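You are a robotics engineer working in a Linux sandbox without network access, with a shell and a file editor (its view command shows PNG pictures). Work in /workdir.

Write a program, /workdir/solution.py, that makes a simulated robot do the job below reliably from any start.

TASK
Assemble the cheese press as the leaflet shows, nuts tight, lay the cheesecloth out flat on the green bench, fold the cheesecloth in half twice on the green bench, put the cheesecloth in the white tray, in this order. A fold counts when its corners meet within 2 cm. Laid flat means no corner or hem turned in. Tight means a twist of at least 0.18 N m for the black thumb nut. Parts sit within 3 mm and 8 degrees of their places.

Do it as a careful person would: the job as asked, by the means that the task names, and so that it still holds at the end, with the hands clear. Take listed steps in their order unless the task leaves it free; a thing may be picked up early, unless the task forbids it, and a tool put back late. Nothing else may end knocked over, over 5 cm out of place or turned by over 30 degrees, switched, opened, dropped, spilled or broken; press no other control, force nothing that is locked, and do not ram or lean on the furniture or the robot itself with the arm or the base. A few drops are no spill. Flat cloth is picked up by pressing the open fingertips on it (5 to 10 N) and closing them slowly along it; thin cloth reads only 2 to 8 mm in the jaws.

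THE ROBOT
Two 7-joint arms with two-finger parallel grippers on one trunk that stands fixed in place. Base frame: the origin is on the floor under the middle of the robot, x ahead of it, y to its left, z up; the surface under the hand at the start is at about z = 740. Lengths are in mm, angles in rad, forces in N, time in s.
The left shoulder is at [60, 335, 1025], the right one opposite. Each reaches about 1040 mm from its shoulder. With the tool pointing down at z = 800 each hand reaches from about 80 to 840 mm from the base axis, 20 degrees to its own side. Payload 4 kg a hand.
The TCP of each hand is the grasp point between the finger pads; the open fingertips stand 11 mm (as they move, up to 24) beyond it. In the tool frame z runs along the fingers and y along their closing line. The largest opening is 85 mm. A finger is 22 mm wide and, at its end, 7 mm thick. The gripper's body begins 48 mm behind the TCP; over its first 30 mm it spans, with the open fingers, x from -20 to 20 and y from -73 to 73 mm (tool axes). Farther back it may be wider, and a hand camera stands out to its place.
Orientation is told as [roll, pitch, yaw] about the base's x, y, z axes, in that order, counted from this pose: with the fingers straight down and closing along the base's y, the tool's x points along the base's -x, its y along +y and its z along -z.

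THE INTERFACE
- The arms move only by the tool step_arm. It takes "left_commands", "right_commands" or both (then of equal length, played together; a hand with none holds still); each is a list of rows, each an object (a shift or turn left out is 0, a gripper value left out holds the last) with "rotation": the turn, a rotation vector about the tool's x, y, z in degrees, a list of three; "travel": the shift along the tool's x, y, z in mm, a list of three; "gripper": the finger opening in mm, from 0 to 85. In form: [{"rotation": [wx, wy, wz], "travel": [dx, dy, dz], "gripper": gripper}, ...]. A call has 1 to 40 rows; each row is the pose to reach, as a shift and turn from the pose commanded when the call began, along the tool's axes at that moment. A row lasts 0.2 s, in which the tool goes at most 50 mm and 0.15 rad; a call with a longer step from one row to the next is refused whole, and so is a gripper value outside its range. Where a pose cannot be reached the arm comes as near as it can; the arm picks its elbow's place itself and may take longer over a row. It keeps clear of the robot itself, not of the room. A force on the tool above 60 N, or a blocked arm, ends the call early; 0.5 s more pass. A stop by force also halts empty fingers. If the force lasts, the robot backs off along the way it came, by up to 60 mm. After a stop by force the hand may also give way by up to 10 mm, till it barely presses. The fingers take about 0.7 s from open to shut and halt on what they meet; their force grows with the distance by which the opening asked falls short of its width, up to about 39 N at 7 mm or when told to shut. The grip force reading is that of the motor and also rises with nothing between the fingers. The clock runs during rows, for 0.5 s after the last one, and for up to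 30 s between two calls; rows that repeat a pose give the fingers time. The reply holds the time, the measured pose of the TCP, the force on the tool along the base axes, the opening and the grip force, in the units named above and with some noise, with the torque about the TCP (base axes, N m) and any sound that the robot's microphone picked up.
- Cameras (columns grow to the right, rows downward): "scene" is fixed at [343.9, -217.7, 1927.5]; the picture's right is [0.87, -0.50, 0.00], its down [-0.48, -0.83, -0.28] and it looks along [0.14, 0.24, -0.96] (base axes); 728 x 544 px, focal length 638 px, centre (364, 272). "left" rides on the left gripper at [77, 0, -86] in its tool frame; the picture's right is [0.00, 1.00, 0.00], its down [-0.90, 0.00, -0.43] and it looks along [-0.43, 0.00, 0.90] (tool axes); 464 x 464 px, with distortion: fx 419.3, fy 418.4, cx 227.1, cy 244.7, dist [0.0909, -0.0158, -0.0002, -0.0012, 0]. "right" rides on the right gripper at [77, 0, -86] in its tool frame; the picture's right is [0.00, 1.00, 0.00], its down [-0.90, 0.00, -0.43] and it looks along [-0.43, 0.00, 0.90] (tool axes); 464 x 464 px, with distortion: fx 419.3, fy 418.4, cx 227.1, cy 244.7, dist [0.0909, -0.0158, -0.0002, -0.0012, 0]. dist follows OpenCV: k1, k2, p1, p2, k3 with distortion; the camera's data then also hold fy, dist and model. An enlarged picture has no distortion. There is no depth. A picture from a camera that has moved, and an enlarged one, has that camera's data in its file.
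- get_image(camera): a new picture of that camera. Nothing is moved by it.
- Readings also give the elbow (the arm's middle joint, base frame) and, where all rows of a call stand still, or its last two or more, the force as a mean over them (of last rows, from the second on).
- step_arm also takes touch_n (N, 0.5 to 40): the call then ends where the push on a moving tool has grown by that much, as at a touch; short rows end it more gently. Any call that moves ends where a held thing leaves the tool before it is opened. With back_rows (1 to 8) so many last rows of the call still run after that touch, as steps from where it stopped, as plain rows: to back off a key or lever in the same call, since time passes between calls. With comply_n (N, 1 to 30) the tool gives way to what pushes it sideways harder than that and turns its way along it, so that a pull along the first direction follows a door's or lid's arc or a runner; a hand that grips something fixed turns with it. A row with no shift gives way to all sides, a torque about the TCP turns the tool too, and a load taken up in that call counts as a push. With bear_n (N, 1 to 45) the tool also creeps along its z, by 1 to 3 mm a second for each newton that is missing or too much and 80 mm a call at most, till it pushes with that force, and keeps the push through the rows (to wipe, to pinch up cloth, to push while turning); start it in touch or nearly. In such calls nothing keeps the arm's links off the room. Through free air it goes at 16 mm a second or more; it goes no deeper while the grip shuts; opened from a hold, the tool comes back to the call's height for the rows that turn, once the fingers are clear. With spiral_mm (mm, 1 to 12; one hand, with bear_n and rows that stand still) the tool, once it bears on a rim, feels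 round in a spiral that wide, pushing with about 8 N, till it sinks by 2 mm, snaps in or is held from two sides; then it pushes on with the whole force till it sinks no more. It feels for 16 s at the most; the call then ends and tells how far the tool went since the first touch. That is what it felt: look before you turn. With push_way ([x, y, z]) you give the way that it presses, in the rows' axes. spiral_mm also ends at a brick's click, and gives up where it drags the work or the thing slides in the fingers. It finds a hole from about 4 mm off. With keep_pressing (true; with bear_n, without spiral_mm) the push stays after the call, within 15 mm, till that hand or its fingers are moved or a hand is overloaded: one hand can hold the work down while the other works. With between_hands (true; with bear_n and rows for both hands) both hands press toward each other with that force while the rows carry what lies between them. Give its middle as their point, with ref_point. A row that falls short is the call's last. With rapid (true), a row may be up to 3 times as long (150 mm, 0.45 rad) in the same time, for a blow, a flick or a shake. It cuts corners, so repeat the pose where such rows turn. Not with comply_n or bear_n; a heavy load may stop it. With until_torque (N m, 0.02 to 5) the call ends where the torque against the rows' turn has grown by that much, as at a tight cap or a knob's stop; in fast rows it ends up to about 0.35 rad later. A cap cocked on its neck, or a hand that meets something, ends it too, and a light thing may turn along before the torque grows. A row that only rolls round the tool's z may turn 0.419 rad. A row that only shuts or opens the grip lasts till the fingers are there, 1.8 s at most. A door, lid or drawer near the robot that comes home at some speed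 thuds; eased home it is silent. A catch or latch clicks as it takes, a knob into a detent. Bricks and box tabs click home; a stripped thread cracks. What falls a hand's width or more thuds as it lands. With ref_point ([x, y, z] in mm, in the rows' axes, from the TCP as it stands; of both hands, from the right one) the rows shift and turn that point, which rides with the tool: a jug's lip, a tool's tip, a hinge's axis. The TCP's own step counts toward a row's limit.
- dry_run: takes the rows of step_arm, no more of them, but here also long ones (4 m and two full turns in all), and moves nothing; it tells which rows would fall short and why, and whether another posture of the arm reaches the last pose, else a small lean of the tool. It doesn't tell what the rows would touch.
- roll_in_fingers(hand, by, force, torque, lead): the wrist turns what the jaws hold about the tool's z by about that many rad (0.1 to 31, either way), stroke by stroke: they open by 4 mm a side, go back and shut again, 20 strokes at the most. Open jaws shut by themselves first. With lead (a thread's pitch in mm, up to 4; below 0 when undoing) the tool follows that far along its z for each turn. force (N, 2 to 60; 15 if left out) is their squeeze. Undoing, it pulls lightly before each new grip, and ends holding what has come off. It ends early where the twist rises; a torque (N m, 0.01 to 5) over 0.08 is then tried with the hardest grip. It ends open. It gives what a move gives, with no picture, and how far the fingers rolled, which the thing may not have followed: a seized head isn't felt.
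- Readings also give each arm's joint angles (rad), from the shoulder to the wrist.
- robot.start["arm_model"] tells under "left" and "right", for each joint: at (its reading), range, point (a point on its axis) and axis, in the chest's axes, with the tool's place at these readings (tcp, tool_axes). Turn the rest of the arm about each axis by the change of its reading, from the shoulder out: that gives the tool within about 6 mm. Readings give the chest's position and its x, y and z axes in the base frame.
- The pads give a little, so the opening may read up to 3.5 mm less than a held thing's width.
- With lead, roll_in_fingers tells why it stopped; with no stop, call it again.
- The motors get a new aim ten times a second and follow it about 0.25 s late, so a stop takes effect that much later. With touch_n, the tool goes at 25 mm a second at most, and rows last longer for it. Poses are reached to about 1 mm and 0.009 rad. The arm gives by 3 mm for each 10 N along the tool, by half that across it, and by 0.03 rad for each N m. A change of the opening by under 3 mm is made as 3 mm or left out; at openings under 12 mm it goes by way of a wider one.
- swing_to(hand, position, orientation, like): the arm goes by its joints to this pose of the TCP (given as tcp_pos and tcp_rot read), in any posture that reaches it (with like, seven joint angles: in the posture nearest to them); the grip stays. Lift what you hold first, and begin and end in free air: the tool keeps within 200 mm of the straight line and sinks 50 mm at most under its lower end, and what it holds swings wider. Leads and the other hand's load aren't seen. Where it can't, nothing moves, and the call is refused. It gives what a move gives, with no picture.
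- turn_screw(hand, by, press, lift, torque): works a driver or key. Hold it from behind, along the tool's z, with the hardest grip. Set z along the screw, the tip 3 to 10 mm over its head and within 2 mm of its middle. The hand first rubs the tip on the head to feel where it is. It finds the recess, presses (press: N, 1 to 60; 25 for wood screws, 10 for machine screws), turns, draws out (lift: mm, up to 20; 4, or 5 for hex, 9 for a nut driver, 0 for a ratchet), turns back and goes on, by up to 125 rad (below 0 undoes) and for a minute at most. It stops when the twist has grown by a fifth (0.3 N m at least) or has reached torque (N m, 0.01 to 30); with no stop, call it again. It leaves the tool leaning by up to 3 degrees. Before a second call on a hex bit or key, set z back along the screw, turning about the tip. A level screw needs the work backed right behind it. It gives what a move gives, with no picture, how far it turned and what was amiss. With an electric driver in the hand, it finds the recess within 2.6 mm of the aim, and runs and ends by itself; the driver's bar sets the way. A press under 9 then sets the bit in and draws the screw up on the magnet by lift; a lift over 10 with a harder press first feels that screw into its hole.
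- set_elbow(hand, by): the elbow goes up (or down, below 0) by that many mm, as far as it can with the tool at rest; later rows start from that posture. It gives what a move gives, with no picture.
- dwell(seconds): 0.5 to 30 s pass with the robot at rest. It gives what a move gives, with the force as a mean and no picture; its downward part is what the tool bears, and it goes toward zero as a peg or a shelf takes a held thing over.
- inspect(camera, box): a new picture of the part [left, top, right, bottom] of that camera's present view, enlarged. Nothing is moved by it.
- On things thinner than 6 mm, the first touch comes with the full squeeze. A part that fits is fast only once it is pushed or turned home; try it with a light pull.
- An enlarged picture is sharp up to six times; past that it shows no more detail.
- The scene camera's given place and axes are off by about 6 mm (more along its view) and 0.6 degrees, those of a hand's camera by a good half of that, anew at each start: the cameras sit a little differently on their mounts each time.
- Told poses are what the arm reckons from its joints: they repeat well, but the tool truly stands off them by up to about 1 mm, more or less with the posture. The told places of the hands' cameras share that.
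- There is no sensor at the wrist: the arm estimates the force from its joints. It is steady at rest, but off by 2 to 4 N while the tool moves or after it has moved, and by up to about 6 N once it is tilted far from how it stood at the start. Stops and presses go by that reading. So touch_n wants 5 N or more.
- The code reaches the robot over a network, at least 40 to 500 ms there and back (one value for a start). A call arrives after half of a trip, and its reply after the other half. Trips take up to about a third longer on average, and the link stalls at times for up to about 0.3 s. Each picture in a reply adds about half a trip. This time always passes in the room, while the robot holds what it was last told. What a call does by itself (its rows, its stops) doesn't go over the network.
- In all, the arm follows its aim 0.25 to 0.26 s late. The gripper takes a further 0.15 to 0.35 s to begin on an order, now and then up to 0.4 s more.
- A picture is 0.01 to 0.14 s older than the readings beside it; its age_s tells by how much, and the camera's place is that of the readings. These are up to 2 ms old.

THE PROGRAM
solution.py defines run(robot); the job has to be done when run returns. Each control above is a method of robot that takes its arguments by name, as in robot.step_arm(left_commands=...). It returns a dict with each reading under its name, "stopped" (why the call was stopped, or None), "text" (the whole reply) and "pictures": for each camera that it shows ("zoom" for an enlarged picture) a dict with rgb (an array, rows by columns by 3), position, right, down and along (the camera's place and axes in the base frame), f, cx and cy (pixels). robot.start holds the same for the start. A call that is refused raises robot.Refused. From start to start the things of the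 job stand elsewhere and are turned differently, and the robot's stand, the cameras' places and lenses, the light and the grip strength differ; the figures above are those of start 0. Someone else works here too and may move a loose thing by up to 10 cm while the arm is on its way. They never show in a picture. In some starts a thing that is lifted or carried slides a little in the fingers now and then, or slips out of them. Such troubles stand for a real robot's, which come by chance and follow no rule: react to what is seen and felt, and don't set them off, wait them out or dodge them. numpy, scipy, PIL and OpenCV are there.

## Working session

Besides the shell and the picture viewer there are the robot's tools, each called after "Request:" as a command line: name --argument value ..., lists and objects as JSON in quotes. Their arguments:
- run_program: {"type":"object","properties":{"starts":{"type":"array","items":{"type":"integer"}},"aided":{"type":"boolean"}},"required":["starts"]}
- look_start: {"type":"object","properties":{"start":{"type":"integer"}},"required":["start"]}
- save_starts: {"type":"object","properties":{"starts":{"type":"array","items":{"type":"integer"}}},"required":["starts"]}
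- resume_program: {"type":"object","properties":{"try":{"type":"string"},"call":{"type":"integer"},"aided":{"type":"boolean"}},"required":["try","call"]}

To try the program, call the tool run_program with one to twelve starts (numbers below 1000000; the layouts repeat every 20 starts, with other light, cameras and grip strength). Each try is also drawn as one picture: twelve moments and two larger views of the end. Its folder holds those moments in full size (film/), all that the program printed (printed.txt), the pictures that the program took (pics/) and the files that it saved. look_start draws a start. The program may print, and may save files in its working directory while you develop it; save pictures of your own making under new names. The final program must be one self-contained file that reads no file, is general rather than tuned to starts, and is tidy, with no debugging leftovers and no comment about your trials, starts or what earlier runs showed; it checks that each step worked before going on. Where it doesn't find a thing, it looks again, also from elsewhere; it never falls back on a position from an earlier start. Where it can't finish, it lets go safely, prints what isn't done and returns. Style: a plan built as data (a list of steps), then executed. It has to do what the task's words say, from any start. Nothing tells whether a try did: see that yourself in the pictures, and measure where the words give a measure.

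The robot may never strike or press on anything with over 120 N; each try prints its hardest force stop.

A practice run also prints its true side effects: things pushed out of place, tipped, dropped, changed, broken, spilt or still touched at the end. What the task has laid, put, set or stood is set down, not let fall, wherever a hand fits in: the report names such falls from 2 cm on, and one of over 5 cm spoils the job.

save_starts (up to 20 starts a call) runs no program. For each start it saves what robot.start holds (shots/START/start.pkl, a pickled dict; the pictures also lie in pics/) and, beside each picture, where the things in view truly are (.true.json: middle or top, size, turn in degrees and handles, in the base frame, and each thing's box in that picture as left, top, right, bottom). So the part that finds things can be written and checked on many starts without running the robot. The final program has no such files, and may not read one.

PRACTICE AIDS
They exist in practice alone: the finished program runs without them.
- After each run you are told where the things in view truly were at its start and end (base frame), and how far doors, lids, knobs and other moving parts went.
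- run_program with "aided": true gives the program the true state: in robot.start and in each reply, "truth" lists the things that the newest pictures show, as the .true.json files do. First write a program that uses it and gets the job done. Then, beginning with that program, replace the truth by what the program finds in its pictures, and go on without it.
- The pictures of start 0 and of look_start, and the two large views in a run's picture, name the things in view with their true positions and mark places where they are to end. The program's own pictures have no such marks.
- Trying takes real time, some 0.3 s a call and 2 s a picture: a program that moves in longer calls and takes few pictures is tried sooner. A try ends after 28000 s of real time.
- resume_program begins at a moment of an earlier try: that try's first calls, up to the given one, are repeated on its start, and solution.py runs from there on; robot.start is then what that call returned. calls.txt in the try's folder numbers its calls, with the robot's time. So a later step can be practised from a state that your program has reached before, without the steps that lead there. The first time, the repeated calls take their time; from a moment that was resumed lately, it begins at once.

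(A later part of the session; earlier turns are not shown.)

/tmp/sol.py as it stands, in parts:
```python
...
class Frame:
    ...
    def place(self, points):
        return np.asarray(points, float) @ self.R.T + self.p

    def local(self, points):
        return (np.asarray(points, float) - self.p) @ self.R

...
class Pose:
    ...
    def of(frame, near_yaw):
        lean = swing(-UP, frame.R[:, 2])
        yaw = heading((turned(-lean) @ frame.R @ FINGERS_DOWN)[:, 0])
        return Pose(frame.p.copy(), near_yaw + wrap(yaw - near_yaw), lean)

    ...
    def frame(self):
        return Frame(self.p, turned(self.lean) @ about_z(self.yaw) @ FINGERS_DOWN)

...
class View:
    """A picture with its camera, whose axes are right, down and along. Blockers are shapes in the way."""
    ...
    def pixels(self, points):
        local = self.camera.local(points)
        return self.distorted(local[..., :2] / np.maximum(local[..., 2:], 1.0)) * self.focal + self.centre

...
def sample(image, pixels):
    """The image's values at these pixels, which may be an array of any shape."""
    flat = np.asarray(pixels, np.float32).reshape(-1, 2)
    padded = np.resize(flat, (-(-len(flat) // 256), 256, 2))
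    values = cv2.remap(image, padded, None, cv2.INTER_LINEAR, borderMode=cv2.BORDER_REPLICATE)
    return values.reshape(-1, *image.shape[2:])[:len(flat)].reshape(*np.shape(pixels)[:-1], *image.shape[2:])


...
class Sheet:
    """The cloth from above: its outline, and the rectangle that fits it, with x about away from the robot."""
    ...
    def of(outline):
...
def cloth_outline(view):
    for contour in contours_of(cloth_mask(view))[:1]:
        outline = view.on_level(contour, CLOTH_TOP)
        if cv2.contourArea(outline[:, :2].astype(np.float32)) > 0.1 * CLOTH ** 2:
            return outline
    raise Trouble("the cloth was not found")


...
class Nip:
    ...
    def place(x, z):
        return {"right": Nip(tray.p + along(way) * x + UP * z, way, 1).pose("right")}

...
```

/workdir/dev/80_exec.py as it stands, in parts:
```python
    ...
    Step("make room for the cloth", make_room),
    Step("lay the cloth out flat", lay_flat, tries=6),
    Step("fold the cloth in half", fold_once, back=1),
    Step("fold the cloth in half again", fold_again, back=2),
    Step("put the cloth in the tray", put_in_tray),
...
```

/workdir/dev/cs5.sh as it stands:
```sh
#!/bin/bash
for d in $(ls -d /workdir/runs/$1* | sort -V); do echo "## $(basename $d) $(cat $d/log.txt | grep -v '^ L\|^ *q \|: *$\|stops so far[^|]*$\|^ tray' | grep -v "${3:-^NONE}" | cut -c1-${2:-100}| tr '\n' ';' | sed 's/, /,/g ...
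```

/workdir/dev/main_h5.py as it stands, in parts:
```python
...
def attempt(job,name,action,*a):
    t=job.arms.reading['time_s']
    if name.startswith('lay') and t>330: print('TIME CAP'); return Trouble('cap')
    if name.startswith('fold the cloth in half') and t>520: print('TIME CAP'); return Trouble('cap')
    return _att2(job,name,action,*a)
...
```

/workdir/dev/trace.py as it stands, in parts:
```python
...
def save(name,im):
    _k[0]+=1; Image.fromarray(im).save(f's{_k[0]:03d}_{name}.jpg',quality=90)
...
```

Request:
run_program --starts '[20,29,10,11,14,15,16,17,18,26,21,22]' --aided true

```text
start 20: the program ran to its end; ended at 429 s after 174 calls; force stops 0; side effects: none; picture: runs/075_start20/film.png
truly, at the start (base frame, mm): cheese press base middle [691.0, 265.0, 810.0], turned 153.0 degrees; cheese hoop middle [528.0, 439.0, 774.0], turned -159.0 degrees; wooden follower middle [490.0, 300.0, 784.0], turned -90.0 degrees; press bar middle [380.0, 360.0, 766.0], turned -90.0 degrees; black thumb nut middle [342.0, 231.0, 753.0], turned 102.0 degrees; black thumb nut middle [532.0, 227.0, 757.0], turned 11.0 degrees; cheesecloth middle [504.0, -19.0, 748.0], its own corners [[641.0, -134.0, 741.0], [645.0, 66.0, 741.0], [355.0, 63.0, 741.0], [389.0, -156.0, 742.0]], 61% lying open; green bench top [713.0, -120.0, 740.0], turned -90.0 degrees; cloth tray top [678.0, -311.0, 744.0], turned -81.0 degrees; press parts board middle [450.0, 325.0, 748.0], turned -90.0 degrees; white tray middle [678.0, -311.0, 755.0], turned -81.0 degrees
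truly, at the end (base frame, mm): cheese press base middle [691.0, 265.0, 810.0], turned 153.0 degrees; cheese hoop middle [528.0, 439.0, 774.0], turned -159.0 degrees; wooden follower middle [490.0, 300.0, 784.0], turned -90.0 degrees; press bar middle [380.0, 360.0, 766.0], turned -90.0 degrees; black thumb nut middle [342.0, 231.0, 753.0], turned 102.0 degrees; black thumb nut middle [532.0, 227.0, 757.0], turned 11.0 degrees; cheesecloth middle [385.0, -6.0, 743.0], its own corners [[478.0, -158.0, 741.0], [489.0, 152.0, 741.0], [370.0, 154.0, 744.0], [413.0, -133.0, 741.0]], 53% lying open; green bench top [713.0, -120.0, 740.0], turned -90.0 degrees; cloth tray top [678.0, -311.0, 744.0], turned -81.0 degrees; brown shorts middle [711.0, -582.0, 772.0], its own corners (two of the hem, then the upper outer ends) [[668.0, -543.0, 741.0], [688.0, -650.0, 741.0], [716.0, -661.0, 763.0], [625.0, -550.0, 741.0]], the middle of its top edge [724.0, -662.0, 791.0], 21% lying open; press parts board middle [450.0, 325.0, 748.0], turned -90.0 degrees

start 29: the program ran to its end; ended at 557 s after 203 calls; force stops 0; side effects: none; picture: runs/075_start29/film.png
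truly, at the start (base frame, mm): cheese press base middle [694.0, 291.0, 810.0], turned -84.0 degrees; cheese hoop middle [481.0, 450.0, 775.0], turned -41.0 degrees; wooden follower middle [569.0, 319.0, 781.0], turned -85.0 degrees; press bar middle [380.0, 360.0, 766.0], turned -90.0 degrees; black thumb nut middle [396.0, 196.0, 757.0], turned -101.0 degrees; black thumb nut middle [497.0, 249.0, 757.0], turned -93.0 degrees; cheesecloth middle [608.0, -14.0, 750.0], its own corners [[738.0, -99.0, 741.0], [752.0, 70.0, 741.0], [458.0, 71.0, 741.0], [495.0, -148.0, 741.0]], 59% lying open; green bench top [713.0, -120.0, 740.0], turned -90.0 degrees; cloth tray top [625.0, -311.0, 744.0], turned -99.0 degrees; press parts board middle [450.0, 325.0, 748.0], turned -90.0 degrees; white tray middle [625.0, -311.0, 755.0], turned -99.0 degrees
truly, at the end (base frame, mm): cheese press base middle [694.0, 291.0, 810.0], turned -84.0 degrees; cheese hoop middle [481.0, 450.0, 775.0], turned -41.0 degrees; wooden follower middle [569.0, 319.0, 781.0], turned -85.0 degrees; press bar middle [380.0, 360.0, 766.0], turned -90.0 degrees; black thumb nut middle [396.0, 196.0, 757.0], turned -101.0 degrees; black thumb nut middle [497.0, 249.0, 757.0], turned -93.0 degrees; cheesecloth middle [462.0, 2.0, 743.0], its own corners [[547.0, -140.0, 743.0], [544.0, 137.0, 742.0], [544.0, 143.0, 742.0], [536.0, -146.0, 744.0]], 50% lying open; green bench top [713.0, -120.0, 740.0], turned -90.0 degrees; cloth tray top [625.0, -311.0, 744.0], turned -99.0 degrees; press parts board middle [450.0, 325.0, 748.0], turned -90.0 degrees; white tray middle [625.0, -311.0, 755.0], turned -99.0 degrees

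start 10: the program ran to its end; ended at 438 s after 173 calls; force stops 0; side effects: none; picture: runs/075_start10/film.png
truly, at the start (base frame, mm): cheese press base middle [603.0, 394.0, 810.0], turned 67.0 degrees; cheese hoop middle [363.0, 394.0, 775.0], turned -168.0 degrees; wooden follower middle [428.0, 286.0, 784.0], turned 93.0 degrees; press bar middle [281.0, 398.0, 766.0], turned -88.0 degrees; black thumb nut middle [263.0, 229.0, 757.0], turned -47.0 degrees; black thumb nut middle [355.0, 260.0, 757.0], turned -88.0 degrees; cheesecloth middle [499.0, 72.0, 749.0], its own corners [[593.0, -49.0, 741.0], [657.0, 100.0, 741.0], [380.0, 192.0, 741.0], [351.0, -24.0, 741.0]], 57% lying open; green bench top [613.0, -70.0, 740.0], turned -90.0 degrees; cloth tray top [453.0, -253.0, 744.0], turned -83.0 degrees; white tray middle [453.0, -253.0, 755.0], turned -83.0 degrees; press parts board middle [352.0, 365.0, 748.0], turned -88.0 degrees
truly, at the end (base frame, mm): cheese press base middle [603.0, 394.0, 810.0], turned 67.0 degrees; cheese hoop middle [363.0, 394.0, 775.0], turned -168.0 degrees; wooden follower middle [428.0, 286.0, 784.0], turned 93.0 degrees; press bar middle [281.0, 398.0, 766.0], turned -88.0 degrees; black thumb nut middle [263.0, 229.0, 757.0], turned -47.0 degrees; black thumb nut middle [355.0, 260.0, 757.0], turned -88.0 degrees; cheesecloth middle [459.0, 62.0, 742.0], its own corners [[529.0, -97.0, 744.0], [539.0, 211.0, 741.0], [523.0, 223.0, 749.0], [535.0, -95.0, 744.0]], 51% lying open; green bench top [613.0, -70.0, 740.0], turned -90.0 degrees; cloth tray top [453.0, -253.0, 744.0], turned -83.0 degrees; brown shorts middle [611.0, -532.0, 772.0], its own corners (two of the hem, then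 the upper outer ends) [[568.0, -493.0, 741.0], [588.0, -599.0, 741.0], [616.0, -611.0, 763.0], [525.0, -500.0, 741.0]], the middle of its top edge [625.0, -612.0, 791.0], 21% lying open; press parts board middle [352.0, 365.0, 748.0], turned -88.0 degrees

start 11: the program ran to its end; ended at 429 s after 174 calls; force stops 0; side effects: none; picture: runs/075_start11/film.png
truly, at the start (base frame, mm): cheese press base middle [668.0, 334.0, 810.0], turned -9.0 degrees; cheese hoop middle [447.0, 406.0, 775.0], turned -90.0 degrees; wooden follower middle [448.0, 296.0, 784.0], turned -90.0 degrees; press bar middle [320.0, 295.0, 766.0], turned 81.0 degrees; black thumb nut middle [493.0, 191.0, 757.0], turned 45.0 degrees; black thumb nut middle [408.0, 215.0, 757.0], turned -90.0 degrees; cheesecloth middle [467.0, 3.0, 749.0], its own corners [[617.0, -85.0, 741.0], [595.0, 104.0, 741.0], [305.0, 60.0, 741.0], [376.0, -151.0, 741.0]], 58% lying open; green bench top [663.0, -120.0, 740.0], turned -90.0 degrees; cloth tray top [538.0, -322.0, 744.0], turned -98.0 degrees; press parts board middle [408.0, 320.0, 748.0], turned -90.0 degrees; white tray middle [538.0, -322.0, 755.0], turned -98.0 degrees
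truly, at the end (base frame, mm): cheese press base middle [668.0, 334.0, 810.0], turned -9.0 degrees; cheese hoop middle [447.0, 406.0, 775.0], turned -90.0 degrees; wooden follower middle [448.0, 296.0, 784.0], turned -90.0 degrees; press bar middle [320.0, 295.0, 766.0], turned 81.0 degrees; black thumb nut middle [493.0, 191.0, 757.0], turned 45.0 degrees; black thumb nut middle [408.0, 215.0, 757.0], turned -90.0 degrees; cheesecloth middle [397.0, 13.0, 742.0], its own corners [[466.0, -139.0, 750.0], [472.0, 174.0, 743.0], [464.0, 173.0, 742.0], [470.0, -138.0, 750.0]], 49% lying open; green bench top [663.0, -120.0, 740.0], turned -90.0 degrees; cloth tray top [538.0, -322.0, 744.0], turned -98.0 degrees; brown shorts middle [661.0, -582.0, 772.0], its own corners (two of the hem, then the upper outer ends) [[618.0, -543.0, 741.0], [638.0, -650.0, 741.0], [666.0, -661.0, 763.0], [575.0, -550.0, 741.0]], the middle of its top edge [674.0, -662.0, 791.0], 21% lying open; press parts board middle [408.0, 320.0, 748.0], turned -90.0 degrees; white tray middle [538.0, -322.0, 755.0], turned -98.0 degrees

start 14: the program ran to its end; ended at 424 s after 167 calls; force stops 0; side effects: none; picture: runs/075_start14/film.png
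truly, at the start (base frame, mm): cheese press base middle [592.0, 342.0, 810.0], turned -40.0 degrees; cheese hoop middle [401.0, 391.0, 775.0], turned 178.0 degrees; wooden follower middle [389.0, 296.0, 784.0], turned -90.0 degrees; press bar middle [279.0, 356.0, 766.0], turned -90.0 degrees; black thumb nut middle [256.0, 187.0, 757.0], turned -122.0 degrees; black thumb nut middle [349.0, 216.0, 757.0], turned -90.0 degrees; cheesecloth middle [412.0, 29.0, 749.0], its own corners [[541.0, -58.0, 741.0], [555.0, 101.0, 741.0], [262.0, 113.0, 741.0], [296.0, -108.0, 741.0]], 57% lying open; green bench top [613.0, -120.0, 740.0], turned -90.0 degrees; cloth tray top [527.0, -323.0, 744.0], turned -87.0 degrees; press parts board middle [349.0, 321.0, 748.0], turned -90.0 degrees; white tray middle [527.0, -323.0, 755.0], turned -87.0 degrees
truly, at the end (base frame, mm): cheese press base middle [592.0, 342.0, 810.0], turned -40.0 degrees; cheese hoop middle [401.0, 391.0, 775.0], turned 178.0 degrees; wooden follower middle [389.0, 296.0, 784.0], turned -90.0 degrees; press bar middle [279.0, 356.0, 766.0], turned -90.0 degrees; black thumb nut middle [256.0, 187.0, 757.0], turned -122.0 degrees; black thumb nut middle [349.0, 216.0, 757.0], turned -90.0 degrees; cheesecloth middle [488.0, 7.0, 742.0], its own corners [[634.0, -150.0, 741.0], [628.0, 159.0, 741.0], [362.0, 163.0, 741.0], [340.0, -147.0, 741.0]], 87% lying open; green bench top [613.0, -120.0, 740.0], turned -90.0 degrees; cloth tray top [527.0, -323.0, 744.0], turned -87.0 degrees; white tray middle [527.0, -323.0, 755.0], turned -87.0 degrees; press parts board middle [349.0, 321.0, 748.0], turned -90.0 degrees; cheese press leaflet middle [893.0, 121.0, 873.0], turned -89.0 degrees

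start 15: the program ran to its end; ended at 502 s after 213 calls; force stops 0; side effects: none; picture: runs/075_start15/film.png
truly, at the start (base frame, mm): cheese press base middle [602.0, 333.0, 810.0], turned 13.0 degrees; cheese hoop middle [368.0, 473.0, 775.0], turned 126.0 degrees; wooden follower middle [390.0, 350.0, 784.0], turned -90.0 degrees; press bar middle [280.0, 410.0, 766.0], turned -90.0 degrees; black thumb nut middle [455.0, 239.0, 753.0], turned 79.0 degrees; black thumb nut middle [401.0, 242.0, 757.0], turned 103.0 degrees; cheesecloth middle [404.0, 48.0, 749.0], its own corners [[528.0, -50.0, 741.0], [552.0, 120.0, 741.0], [261.0, 140.0, 741.0], [279.0, -79.0, 741.0]], 58% lying open; green bench top [613.0, -70.0, 740.0], turned -90.0 degrees; cloth tray top [527.0, -281.0, 744.0], turned -94.0 degrees; press parts board middle [350.0, 375.0, 748.0], turned -90.0 degrees; white tray middle [527.0, -281.0, 755.0], turned -94.0 degrees
truly, at the end (base frame, mm): cheese press base middle [602.0, 333.0, 810.0], turned 13.0 degrees; cheese hoop middle [368.0, 473.0, 775.0], turned 126.0 degrees; wooden follower middle [390.0, 350.0, 784.0], turned -90.0 degrees; press bar middle [280.0, 410.0, 766.0], turned -90.0 degrees; black thumb nut middle [455.0, 239.0, 753.0], turned 79.0 degrees; black thumb nut middle [401.0, 242.0, 757.0], turned 103.0 degrees; cheesecloth middle [397.0, 21.0, 745.0], its own corners [[479.0, -139.0, 741.0], [516.0, 164.0, 741.0], [319.0, 152.0, 742.0], [448.0, -85.0, 749.0]], 52% lying open; green bench top [613.0, -70.0, 740.0], turned -90.0 degrees; cloth tray top [527.0, -281.0, 744.0], turned -94.0 degrees; brown shorts middle [611.0, -532.0, 772.0], its own corners (two of the hem, then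 the upper outer ends) [[568.0, -493.0, 741.0], [588.0, -600.0, 741.0], [616.0, -611.0, 763.0], [525.0, -500.0, 741.0]], the middle of its top edge [624.0, -612.0, 791.0], 21% lying open; press parts board middle [350.0, 375.0, 748.0], turned -90.0 degrees

start 16: the program ran to its end; ended at 618 s after 225 calls; force stops 0; side effects: none; picture: runs/075_start16/film.png
truly, at the start (base frame, mm): cheese press base middle [620.0, 285.0, 810.0], turned -95.0 degrees; cheese hoop middle [362.0, 386.0, 775.0], turned -10.0 degrees; wooden follower middle [378.0, 273.0, 784.0], turned -89.0 degrees; press bar middle [267.0, 331.0, 766.0], turned -89.0 degrees; black thumb nut middle [274.0, 191.0, 757.0], turned -89.0 degrees; black thumb nut middle [386.0, 178.0, 757.0], turned 67.0 degrees; cheesecloth middle [482.0, 20.0, 748.0], its own corners [[615.0, -100.0, 741.0], [625.0, 99.0, 741.0], [332.0, 100.0, 741.0], [369.0, -115.0, 741.0]], 59% lying open; green bench top [613.0, -120.0, 740.0], turned -90.0 degrees; cloth tray top [455.0, -320.0, 744.0], turned -83.0 degrees; white tray middle [455.0, -320.0, 755.0], turned -83.0 degrees; press parts board middle [338.0, 298.0, 748.0], turned -89.0 degrees
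truly, at the end (base frame, mm): cheese press base middle [620.0, 285.0, 810.0], turned -95.0 degrees; cheese hoop middle [362.0, 386.0, 775.0], turned -10.0 degrees; wooden follower middle [378.0, 273.0, 784.0], turned -89.0 degrees; press bar middle [267.0, 331.0, 766.0], turned -89.0 degrees; black thumb nut middle [274.0, 191.0, 757.0], turned -89.0 degrees; black thumb nut middle [386.0, 178.0, 757.0], turned 67.0 degrees; cheesecloth middle [440.0, -307.0, 749.0], its own corners [[500.0, -207.0, 746.0], [496.0, -244.0, 748.0], [485.0, -213.0, 759.0], [489.0, -207.0, 746.0]], 26% lying open; green bench top [613.0, -120.0, 740.0], turned -90.0 degrees; cloth tray top [455.0, -322.0, 744.0], turned -84.0 degrees; brown shorts middle [611.0, -582.0, 772.0], its own corners (two of the hem, then the upper outer ends) [[568.0, -543.0, 741.0], [588.0, -650.0, 741.0], [616.0, -661.0, 763.0], [525.0, -550.0, 741.0]], the middle of its top edge [624.0, -662.0, 791.0], 21% lying open; white tray middle [455.0, -322.0, 755.0], turned -84.0 degrees; press parts board middle [338.0, 298.0, 748.0], turned -89.0 degrees

start 17: the program ran to its end; ended at 401 s after 174 calls; force stops 0; side effects: none; picture: runs/075_start17/film.png
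truly, at the start (base frame, mm): cheese press base middle [593.0, 345.0, 810.0], turned -162.0 degrees; cheese hoop middle [369.0, 381.0, 775.0], turned -160.0 degrees; wooden follower middle [383.0, 236.0, 784.0], turned -88.0 degrees; press bar middle [271.0, 292.0, 766.0], turned -88.0 degrees; black thumb nut middle [288.0, 128.0, 757.0], turned 13.0 degrees; black thumb nut middle [376.0, 154.0, 757.0], turned -3.0 degrees; cheesecloth middle [472.0, 1.0, 750.0], its own corners [[596.0, -127.0, 741.0], [616.0, 76.0, 741.0], [335.0, 104.0, 741.0], [344.0, -118.0, 741.0]], 59% lying open; green bench top [613.0, -170.0, 740.0], turned -90.0 degrees; cloth tray top [472.0, -388.0, 744.0], turned -89.0 degrees; press parts board middle [342.0, 259.0, 748.0], turned -88.0 degrees; white tray middle [472.0, -388.0, 755.0], turned -89.0 degrees
truly, at the end (base frame, mm): cheese press base middle [593.0, 345.0, 810.0], turned -162.0 degrees; cheese hoop middle [369.0, 381.0, 775.0], turned -160.0 degrees; wooden follower middle [383.0, 236.0, 784.0], turned -88.0 degrees; press bar middle [271.0, 292.0, 766.0], turned -88.0 degrees; black thumb nut middle [288.0, 128.0, 757.0], turned 13.0 degrees; black thumb nut middle [376.0, 154.0, 757.0], turned -3.0 degrees; cheesecloth middle [491.0, -44.0, 741.0], its own corners [[644.0, -206.0, 741.0], [637.0, 92.0, 741.0], [340.0, 110.0, 741.0], [331.0, -201.0, 741.0]], 98% lying open; green bench top [613.0, -170.0, 740.0], turned -90.0 degrees; cloth tray top [472.0, -388.0, 744.0], turned -89.0 degrees; brown shorts middle [611.0, -632.0, 772.0], its own corners (two of the hem, then the upper outer ends) [[568.0, -593.0, 741.0], [588.0, -699.0, 741.0], [616.0, -711.0, 763.0], [525.0, -600.0, 741.0]], the middle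 of its top edge [625.0, -712.0, 791.0], 21% lying open; white tray middle [472.0, -388.0, 755.0], turned -89.0 degrees

start 18: the program ran to its end; ended at 368 s after 141 calls; force stops 0; side effects: none; picture: runs/075_start18/film.png
truly, at the start (base frame, mm): cheese press base middle [626.0, 271.0, 810.0], turned -68.0 degrees; cheese hoop middle [423.0, 442.0, 775.0], turned 85.0 degrees; wooden follower middle [430.0, 326.0, 784.0], turned 25.0 degrees; press bar middle [314.0, 368.0, 766.0], turned -87.0 degrees; black thumb nut middle [294.0, 229.0, 757.0], turned -166.0 degrees; black thumb nut middle [478.0, 220.0, 757.0], turned -41.0 degrees; cheesecloth middle [527.0, 39.0, 749.0], its own corners [[652.0, -75.0, 741.0], [677.0, 108.0, 741.0], [388.0, 136.0, 741.0], [402.0, -82.0, 741.0]], 59% lying open; green bench top [663.0, -120.0, 740.0], turned -90.0 degrees; cloth tray top [518.0, -263.0, 744.0], turned -105.0 degrees; white tray middle [518.0, -263.0, 755.0], turned -105.0 degrees; press parts board middle [386.0, 336.0, 748.0], turned -87.0 degrees
truly, at the end (base frame, mm): cheese press base middle [626.0, 271.0, 810.0], turned -68.0 degrees; cheese hoop middle [423.0, 442.0, 775.0], turned 85.0 degrees; wooden follower middle [430.0, 326.0, 784.0], turned 25.0 degrees; press bar middle [314.0, 368.0, 766.0], turned -87.0 degrees; black thumb nut middle [294.0, 229.0, 757.0], turned -166.0 degrees; black thumb nut middle [478.0, 220.0, 757.0], turned -41.0 degrees; cheesecloth middle [466.0, 12.0, 743.0], its own corners [[523.0, -139.0, 741.0], [560.0, 128.0, 742.0], [555.0, 142.0, 748.0], [521.0, -138.0, 741.0]], 46% lying open; green bench top [663.0, -120.0, 740.0], turned -90.0 degrees; cloth tray top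 [517.0, -263.0, 744.0], turned -105.0 degrees; brown shorts middle [661.0, -582.0, 772.0], its own corners (two of the hem, then the upper outer ends) [[618.0, -543.0, 741.0], [638.0, -649.0, 741.0], [666.0, -660.0, 763.0], [575.0, -550.0, 741.0]], the middle of its top edge [675.0, -662.0, 791.0], 21% lying open; press parts board middle [386.0, 336.0, 748.0], turned -87.0 degrees

start 26: the program ran to its end; ended at 514 s after 220 calls; force stops 0; side effects: none; picture: runs/075_start26/film.png
truly, at the start (base frame, mm): cheese press base middle [635.0, 329.0, 810.0], turned 163.0 degrees; cheese hoop middle [440.0, 410.0, 775.0], turned -90.0 degrees; wooden follower middle [440.0, 300.0, 784.0], turned -90.0 degrees; press bar middle [292.0, 408.0, 755.0], turned 90.0 degrees; black thumb nut middle [341.0, 179.0, 750.0], turned -99.0 degrees; black thumb nut middle [363.0, 243.0, 757.0], turned -157.0 degrees; cheesecloth middle [522.0, -5.0, 749.0], its own corners [[639.0, -109.0, 741.0], [669.0, 60.0, 741.0], [385.0, 95.0, 741.0], [389.0, -127.0, 741.0]], 57% lying open; green bench top [663.0, -120.0, 740.0], turned -90.0 degrees; cloth tray top [576.0, -262.0, 744.0], turned -93.0 degrees; white tray middle [576.0, -262.0, 755.0], turned -93.0 degrees; press parts board middle [400.0, 325.0, 748.0], turned -90.0 degrees
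truly, at the end (base frame, mm): cheese press base middle [635.0, 329.0, 810.0], turned 163.0 degrees; cheese hoop middle [440.0, 410.0, 775.0], turned -90.0 degrees; wooden follower middle [440.0, 300.0, 784.0], turned -90.0 degrees; press bar middle [292.0, 408.0, 755.0], turned 90.0 degrees; black thumb nut middle [341.0, 179.0, 750.0], turned -99.0 degrees; black thumb nut middle [363.0, 243.0, 757.0], turned -157.0 degrees; cheesecloth middle [492.0, -6.0, 742.0], its own corners [[648.0, -148.0, 741.0], [630.0, 125.0, 741.0], [339.0, 141.0, 741.0], [343.0, -170.0, 741.0]], 92% lying open; green bench top [663.0, -120.0, 740.0], turned -90.0 degrees; cloth tray top [575.0, -266.0, 744.0], turned -93.0 degrees; brown shorts middle [661.0, -582.0, 772.0], its own corners (two of the hem, then the upper outer ends) [[618.0, -543.0, 741.0], [638.0, -650.0, 741.0], [666.0, -661.0, 763.0], [575.0, -550.0, 741.0]], the middle of its top edge [674.0, -662.0, 791.0], 21% lying open; press parts board middle [400.0, 325.0, 748.0], turned -90.0 degrees

start 21: the program ran to its end; ended at 490 s after 194 calls; force stops 0; side effects: none; picture: runs/075_start21/film.png
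truly, at the start (base frame, mm): cheese press base middle [638.0, 226.0, 810.0], turned -113.0 degrees; cheese hoop middle [452.0, 393.0, 775.0], turned -155.0 degrees; wooden follower middle [431.0, 252.0, 784.0], turned -91.0 degrees; press bar middle [323.0, 341.0, 765.0], turned -119.0 degrees; black thumb nut middle [369.0, 179.0, 757.0], turned 23.0 degrees; black thumb nut middle [480.0, 176.0, 757.0], turned -160.0 degrees; cheesecloth middle [454.0, -79.0, 750.0], its own corners [[569.0, -177.0, 741.0], [595.0, -12.0, 741.0], [317.0, 18.0, 741.0], [318.0, -195.0, 741.0]], 56% lying open; green bench top [663.0, -170.0, 740.0], turned -90.0 degrees; cloth tray top [523.0, -358.0, 744.0], turned -74.0 degrees; press parts board middle [392.0, 278.0, 748.0], turned -91.0 degrees; white tray middle [523.0, -358.0, 755.0], turned -74.0 degrees
truly, at the end (base frame, mm): cheese press base middle [638.0, 226.0, 810.0], turned -113.0 degrees; cheese hoop middle [452.0, 393.0, 775.0], turned -155.0 degrees; wooden follower middle [431.0, 252.0, 784.0], turned -91.0 degrees; press bar middle [323.0, 341.0, 765.0], turned -119.0 degrees; black thumb nut middle [369.0, 179.0, 757.0], turned 23.0 degrees; black thumb nut middle [480.0, 176.0, 757.0], turned -160.0 degrees; cheesecloth middle [360.0, -76.0, 744.0], its own corners [[413.0, -263.0, 741.0], [511.0, 31.0, 741.0], [296.0, 89.0, 748.0], [428.0, -175.0, 743.0]], 57% lying open; green bench top [663.0, -170.0, 740.0], turned -90.0 degrees; cloth tray top [523.0, -356.0, 744.0], turned -73.0 degrees; brown shorts middle [661.0, -632.0, 772.0], its own corners (two of the hem, then the upper outer ends) [[618.0, -593.0, 741.0], [638.0, -700.0, 741.0], [666.0, -711.0, 763.0], [575.0, -600.0, 741.0]], the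 middle of its top edge [674.0, -712.0, 791.0], 21% lying open; white tray middle [523.0, -356.0, 755.0], turned -73.0 degrees; press parts board middle [392.0, 278.0, 748.0], turned -91.0 degrees

start 22: the program ran to its end; ended at 497 s after 182 calls; force stops 0; side effects: none; picture: runs/075_start22/film.png
truly, at the start (base frame, mm): cheese press base middle [597.0, 275.0, 810.0], turned -96.0 degrees; cheese hoop middle [385.0, 418.0, 775.0], turned 34.0 degrees; wooden follower middle [393.0, 289.0, 784.0], turned -93.0 degrees; press bar middle [286.0, 355.0, 766.0], turned -93.0 degrees; black thumb nut middle [317.0, 185.0, 757.0], turned 146.0 degrees; black thumb nut middle [443.0, 214.0, 757.0], turned 1.0 degrees; cheesecloth middle [451.0, 38.0, 749.0], its own corners [[574.0, -84.0, 741.0], [598.0, 100.0, 741.0], [307.0, 129.0, 741.0], [328.0, -90.0, 741.0]], 57% lying open; green bench top [613.0, -120.0, 740.0], turned -90.0 degrees; cloth tray top [566.0, -282.0, 744.0], turned -106.0 degrees; press parts board middle [354.0, 316.0, 748.0], turned -93.0 degrees; white tray middle [566.0, -282.0, 755.0], turned -106.0 degrees
truly, at the end (base frame, mm): cheese press base middle [597.0, 275.0, 810.0], turned -96.0 degrees; cheese hoop middle [385.0, 418.0, 775.0], turned 34.0 degrees; wooden follower middle [393.0, 289.0, 784.0], turned -93.0 degrees; press bar middle [286.0, 355.0, 766.0], turned -93.0 degrees; black thumb nut middle [317.0, 185.0, 757.0], turned 146.0 degrees; black thumb nut middle [443.0, 214.0, 757.0], turned 1.0 degrees; cheesecloth middle [455.0, -3.0, 743.0], its own corners [[536.0, -151.0, 758.0], [510.0, 149.0, 742.0], [518.0, 164.0, 749.0], [534.0, -147.0, 752.0]], 48% lying open; green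 bench top [613.0, -120.0, 740.0], turned -90.0 degrees; cloth tray top [563.0, -288.0, 744.0], turned -105.0 degrees; brown shorts middle [611.0, -582.0, 772.0], its own corners (two of the hem, then the upper outer ends) [[568.0, -543.0, 741.0], [588.0, -649.0, 741.0], [616.0, -661.0, 763.0], [525.0, -550.0, 741.0]], the middle of its top edge [625.0, -662.0, 791.0], 21% lying open; press parts board middle [354.0, 316.0, 748.0], turned -93.0 degrees
```

```bash
cd /workdir; dev/cs5.sh 075 130 | sed 's/fold the cloth in half again/F2!/g; s/fold the cloth in half/F1!/g; s/lay the cloth out flat/FL!/g; s/Not done.*//'; cat > dev/allz.py <<'E'
import sys,glob
from PIL import Image, ImageDraw
run,px,tags=sys.argv[1],int(sys.argv[2]),sys.argv[3].split(','); starts=sys.argv[4:] or sorted((d.split('start')[1] for d in glob.glob(f'/workdir/runs/{run}_*')),key=int)
rows=[[f for f in sorted(glob.glob(f'/workdir/runs/{run}_start{s}/s*.png')) if f[:-4].split('_')[-1] in tags] for s in starts]
h=int(px*.75); W=Image.new('RGB',(px*max(map(len,rows)),h*len(rows)))
for j,(s,r) in enumerate(zip(starts,rows)):
    for i,f in enumerate(r):
        im=Image.open(f); im.thumbnail((px,h)); ImageDraw.Draw(im).text((3,3),f'{s} {f.split("/")[-1][:-4]}',fill='magenta'); W.paste(im,(i*px,j*h))
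W.save('/workdir/v/a.png')
E
python3 dev/allz.py 075 220 zF0,zF1,zU,zF2,zT
```

```text
## 075_start10  g 2.1 2.1; pr [308,306];F0 [310,309] K [159,-153] [159,160] [-159,144] [-153,-161] 0.98; off 56 [-1,0]; g 2.5 2.1;F1 [155,319] miss [-9,-9,0] [26,-10,-10] gap [13,25];F1!: the corners do not meet; g 2.5 2.1; UNDO [303,295]; g 2.1 2.1; pr [310,307];F0 [311,310] K [160,-148] [161,157] [-156,148] [-151,-162] 0.99; off 50 [0,-2]; g 2.1 2.1;F1 [155,318] miss [-6,-2,0] [16,-12,-8] gap [0,18];F1!: the corners do not meet;TIME CAP;TIME CAP;TIME CAP;
## 075_start11  g 1.6 1.9; pr [309,306];F0 [311,310] K [161,-156] [163,156] [-156,145] [-151,-164] 1.0; off 50 [-3,-3]; g 1.9 1.9;F1 [156,314] miss [3,3,0] [2,-1,0] gap [0,0]; OK 223;F1!: forced; g 2.4 2.4; UNDO [151,196]; g 2.4 1.9; pr [150,296]; pl [146,311]; pr [154,321];FL!: the cloth does not lie flat;TIME CAP;TIME CAP;
## 075_start14  g 1.6 1.6; pr [307,307];F0 [311,310] K [162,-157] [161,157] [-157,143] [-150,-165] 0.99; off 56 [-2,-4]; g 2.0 2.3;F1 [157,322] miss [-4,-17,0] [37,-13,-11] gap [18,37];F1!: the corners do not meet; g 1.6 2.0; UNDO [308,303]; g 1.6 2.0; pr [311,310];F0 [311,312] K [166,-156] [162,156] [-154,143] [-150,-165] 0.99; off 50 [-2,-3]; g 4.3 2.0;F1!: the cloth has bunched up in the fingers;TIME CAP;TIME CAP;TIME CAP;
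## 075_start15  g 1.7 1.7; pr [308,305];F0 [310,309] K [162,-155] [165,158] [-154,146] [-148,-163] 0.99; off 50 [-4,-6]; g 1.7 2.0;F1 [155,315] miss [-1,0,1] [3,-3,0] gap [0,0]; OK 222;F1!: forced; g 6.3 2.0; #97 step_arm: stopped in row 2 (left hand): the held thing left the tool;FL!: the left hand does not hold the cloth; g 2.0 2.6; UNDO [155,293];FL!: the fold has not opened; g 2.0 2.6; UNDO [136,210]; g 2.0 5.6; pr [159,197]; pl [147,229]; pr [167,208];FL!: the cloth does not lie flat;
## 075_start16  g 4.4 2.3; pr [309,306]; pl [308,305];F0 [309,308] K [166,-158] [160,154] [-157,154] [-148,-160] 0.98; off 56 [-2,-3]; g 2.3 3.1;F1 [154,315] miss [-5,-8,0] [6,-14,-4] gap [10,16];F1!: the corners do not meet; g 2.1 2.1; UNDO [308,298]; g 2.1 2.1; pr [309,307];F0 [311,310] K [165,-158] [163,161] [-155,147] [-150,-163] 0.98; off 50 [-2,-3]; g 2.1 2.1;F1 [155,317] miss [2,-3,2] [3,-2,0] gap [0,0]; OK 512; off 48 [-2,-4]; g 2.3 3.1;F2 [158,160] SPREAD 19/19 x [4,6,-3,-7] y [0,-8,3,5] z [2,3,8,1]; g 6.0;T [154,155] SPREAD 38/38 x [10,-4,-6,0] y [8,-26,7,11] z [6,8,19,6];Done: the press is assembled and the folded cloth lies in the tray.; 
## 075_start17  g 2.0 1.5; pr [308,306];F0 [311,310] K [161,-159] [162,155] [-156,144] [-151,-167] 0.99; off 50 [-2,-4]; g 2.0 1.5;F1 [156,315] miss [4,4,0] [1,-1,1] gap [8,0]; OK 211;F1!: forced; g 2.0 1.5; UNDO [312,303]; g 1.5 1.5; pr [312,307]; pl [310,311]; pr [313,312];FL!: the cloth does not lie flat;TIME CAP;TIME CAP;
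## 075_start18  g 3.2 1.9; pr [308,304]; pl [308,306];F0 [310,309] K [163,-160] [158,152] [-159,151] [-149,-163] 1.0; off 56 [-2,-3]; g 1.9 2.6;F1 [155,322] miss [0,-4,0] [6,-10,-4] gap [0,12]; OK 279; off 54 [7,0]; g 10.2 2.6;F2!: the layers have not risen together;F2!: the first fold has come apart;
## 075_start20  g 1.6 1.6; pr [309,308];F0 [310,310] K [162,-155] [165,157] [-154,148] [-149,-163] 0.99; off 56 [-3,-3]; g 2.0 2.4;F1 [155,316] miss [0,3,0] [1,-2,0] gap [0,0]; OK 224;F1!: forced; g 5.2 4.4; UNDO [173,205]; g 2.0 2.4; pr [149,232]; pl [154,239]; pr [165,207];FL!: the cloth does not lie flat;TIME CAP;TIME CAP;
## 075_start21  g 2.1 1.5; pr [306,307];F0 [309,309] K [159,-157] [164,157] [-154,144] [-150,-164] 0.99; off 50 [-2,-4]; g 2.1 2.1;F1 [155,313] miss [4,5,-1] [-1,3,0] gap [8,0]; OK 260;F1!: forced; g 1.5 4.8; UNDO [158,224]; g 1.5 1.5; pr [176,192]; pl [174,216]; pr [174,194];FL!: the cloth does not lie flat;TIME CAP;TIME CAP;
## 075_start22  g 4.3 2.0; pr [307,309];F0 [309,309] K [161,-154] [163,158] [-154,147] [-150,-164] 0.98; off 56 [-3,-3]; g 6.9 2.0;F1!: the cloth has bunched up in the fingers; g 2.6 1.7; pr [307,308]; pl [307,307];F0 [311,311] K [166,-157] [162,156] [-157,155] [-147,-162] 1.0; off 50 [-3,-5]; g 3.3 2.0;F1 [150,328] miss [-1,-10,0] [-8,-15,-6] gap [0,0];F1!: the corners do not meet;TIME CAP;TIME CAP;TIME CAP;
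## 075_start26  g 1.6 2.0; pr [309,308];F0 [310,311] K [159,-154] [163,158] [-156,148] [-152,-164] 0.99; off 56 [-1,-3]; g 2.0 2.0; #87 step_arm: right hand out of reach,: row 1 (row 1: joint 4 at its end (1 is at the shoulder);F1 [155,326] miss [-36,-27,-6] [22,-27,-11] gap [47,33];F1!: the corners do not meet; g 2.0 2.3; UNDO [128,275];FL!: the fold has not opened; g 2.0 2.3; UNDO [308,300]; g 2.0 2.0; pr [314,311]; pl [308,307]; pr [313,311];FL!: the cloth does not lie flat;TIME CAP;
## 075_start29  g 2.0 1.6; pr [303,301];F0 [310,310] K [163,-156] [159,158] [-157,146] [-151,-160] 0.98; off 50 [-3,-4]; g 1.6 2.3;F1 [155,316] miss [1,0,1] [2,-3,0] gap [0,0]; OK 240;F1!: forced; g 2.0 1.6; UNDO [311,307]; g 1.6 1.6; pr [310,309];F0 [315,313] K [165,-154] [162,157] [-155,148] [-150,-162] 1.0; off 56 [-3,-4]; g 2.0 2.0;F1 [156,316] miss [8,4,-1] [1,-6,1] gap [10,0]; OK 479; off 48 [1,0]; MISS ['left']; MISS ['left']; MISS ['left']; g 2.9 0.0;F2!: the left hand does not hold the cloth;TIME CAP;
```

View /workdir/v/a.png

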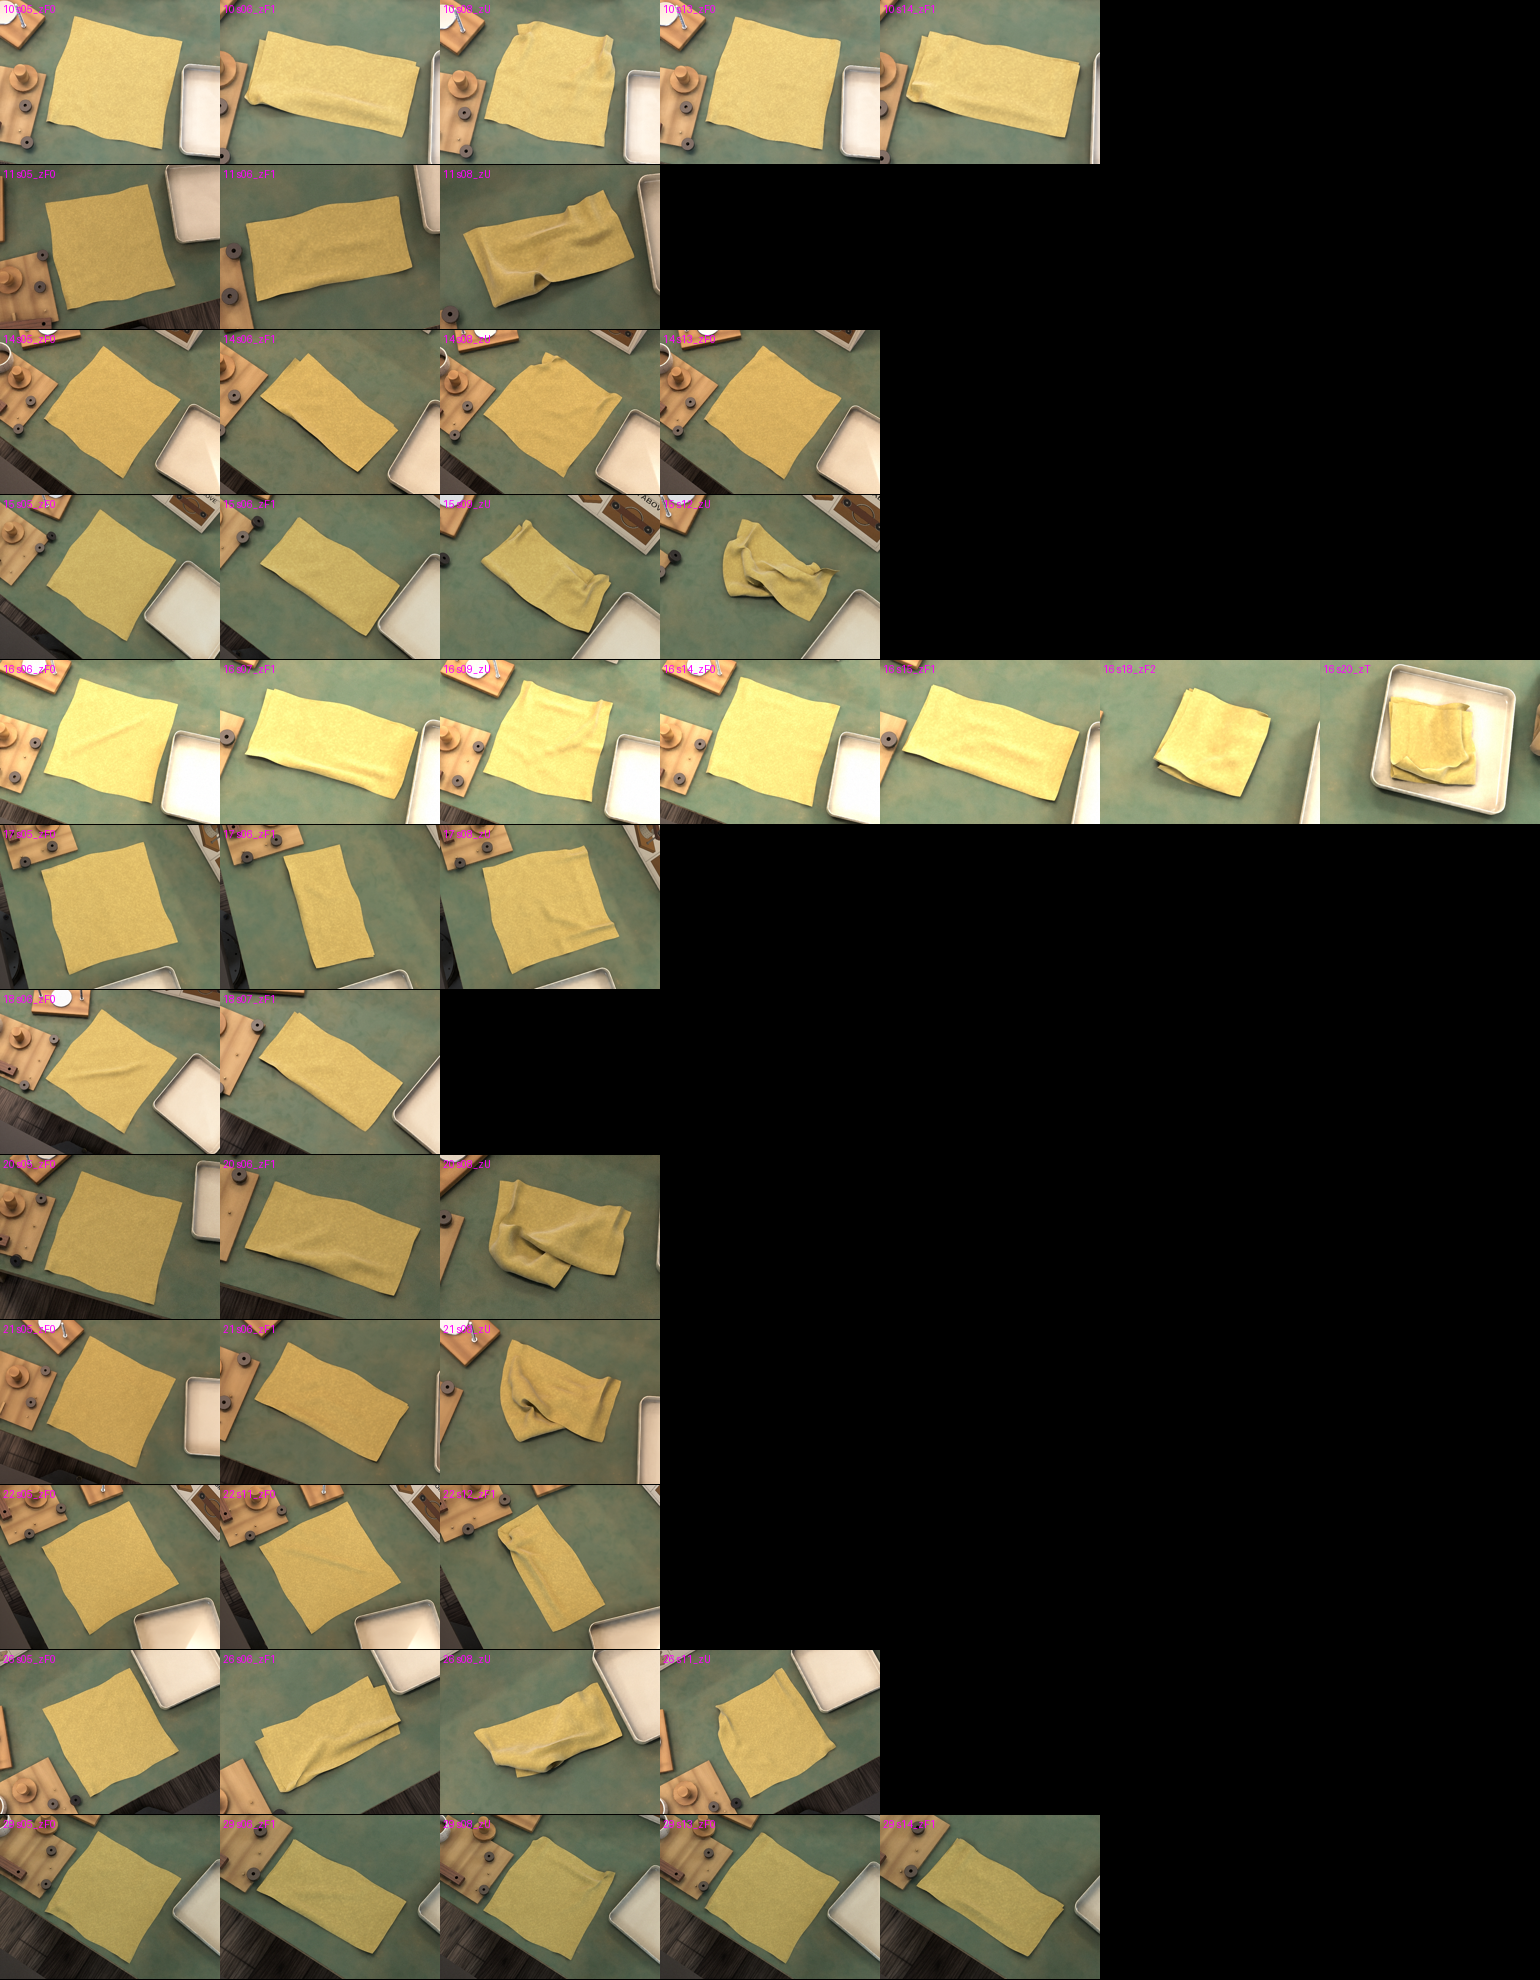

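```bash
cd /workdir; grep -h "CLOTH / 2 - [0-9]*) \* side\|CLOTH / 2 - [0-9]*" dev/old0*_60_fold.txt | cut -c1-140; ls runs/075_start29/film runs/075_start18/s*.png runs/075_start16/s*.png | tr '\n' ' '; python3 - <<'E'
import glob,pickle
exec(open('/tmp/sol.py').read())
from PIL import Image, ImageDraw
tiles=[]
def rect(v,sh,w,l,s=1.):
    g=np.stack(np.meshgrid(np.arange(w,-w,-s),np.arange(l,-l,-s),0,indexing='ij'),-1)[:,:,0]
    return sample(v.rgb,v.pixels(sh.frame.place(g)))
L=[sorted(glob.glob('runs/075_start29/s*_z*.pkl'))[-1]]+sorted(glob.glob('runs/075_start18/s*_z*.pkl'))[-2:]+sorted(glob.glob('runs/074_start23/s*_z*.pkl'))[-2:]+sorted(glob.glob('runs/075_start16/s*_z*.pkl'))[-4:]+[f'runs/075_start10/s14_zF1.pkl','runs/075_start10/s06_zF1.pkl','runs/075_start14/s06_zF1.pkl']
for a in L:
    pic,m,K=pickle.load(open(a,'rb')); v=View(pic,m); sh=Sheet.of(cloth_outline(v))
    im=Image.fromarray(rect(v,sh,105,180,.6)); dr=ImageDraw.Draw(im); dr.text((2,2),a,fill='white')
    for i,l in enumerate(sh.frame.local(K)):
        u=((180-l[1])/.6,(105-l[0])/.6); dr.ellipse([u[0]-2,u[1]-2,u[0]+2,u[1]+2],outline='red'); dr.text(u,str(i),fill='blue')
    tiles.append(im)
W=Image.new('RGB',(600*3,350*4))
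for i,t in enumerate(tiles): W.paste(t,(600*(i%3),350*(i//3)))
W.save('v/a.png')
E
```

```text
        return {hand: Nip(lane.place(vec(x, (CLOTH / 2 - 36 - slack) * side, z)), lane.yaw + side * PI / 2, -side, splay)
    hang, end = CLOTH / 2 - 16, CLOTH / 4 - 24
        return {hand: Nip(lane.place(vec(x, (CLOTH / 2 - 36 - slack) * side, z)), lane.yaw + side * PI / 2, -side, splay)
    half = CLOTH / 2 - inset
    hang, end = CLOTH / 2 - 16, CLOTH / 4 - 24
        return {hand: Nip(lane.place(vec(x, (CLOTH / 2 - 36 - slack) * side, z)), lane.yaw + side * PI / 2, -side, splay)
    half = CLOTH / 2 - inset
    hang, end = CLOTH / 2 - 16, CLOTH / 4 - 24
        return {hand: Nip(lane.place(vec(x, (CLOTH / 2 - 36 - slack) * side, z)), lane.yaw + side * PI / 2, -side, splay)
    half, hang, end = CLOTH / 2 - 27, CLOTH / 2 - 16, CLOTH / 4 - 24
        return {hand: Nip(lane.place(vec(x, (CLOTH / 2 - 36 - slack) * side, z)), lane.yaw + side * PI / 2, -side, splay)
    half, hang, end = CLOTH / 2 - 27, CLOTH / 2 - 16, CLOTH / 4 - 24
        return {hand: Nip(lane.place(vec(x * way, (CLOTH / 2 - 39 + outside - slack) * side, z)),
    grips = {hand: (-(CLOTH / 2 - 27) * side, side, 0.0) for hand, side in SIDE.items()}
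runs/075_start16/s01_z.png runs/075_start16/s02_z.png runs/075_start16/s03_z.png runs/075_start16/s04_z.png runs/075_start16/s05_z.png runs/075_start16/s06_zF0.png runs/075_start16/s07_zF1.png runs/075_start16/s08_z.png runs/075_start16/s09_zU.png runs/075_start16/s10_z.png runs/075_start16/s11_z.png runs/075_start16/s12_z.png runs/075_start16/s13_z.png runs/075_start16/s14_zF0.png runs/075_start16/s15_zF1.png runs/075_start16/s16_z.png runs/075_start16/s17_down.png runs/075_start16/s18_zF2.png runs/075_start16/s19_z.png runs/075_start16/s20_zT.png runs/075_start18/s01_z.png runs/075_start18/s02_z.png runs/075_start18/s03_z.png runs/075_start18/s04_z.png runs/075_start18/s05_z.png runs/075_start18/s06_zF0.png runs/075_start18/s07_zF1.png runs/075_start18/s08_z.png runs/075_start18/s09_z.png  runs/075_start29/film: 00_0s.png 01_30s.png 02_61s.png 03_103s.png 04_143s.png 05_192s.png 06_240s.png 07_302s.png 08_389s.png 09_448s.png 10_480s.png 11_557s.png 
```

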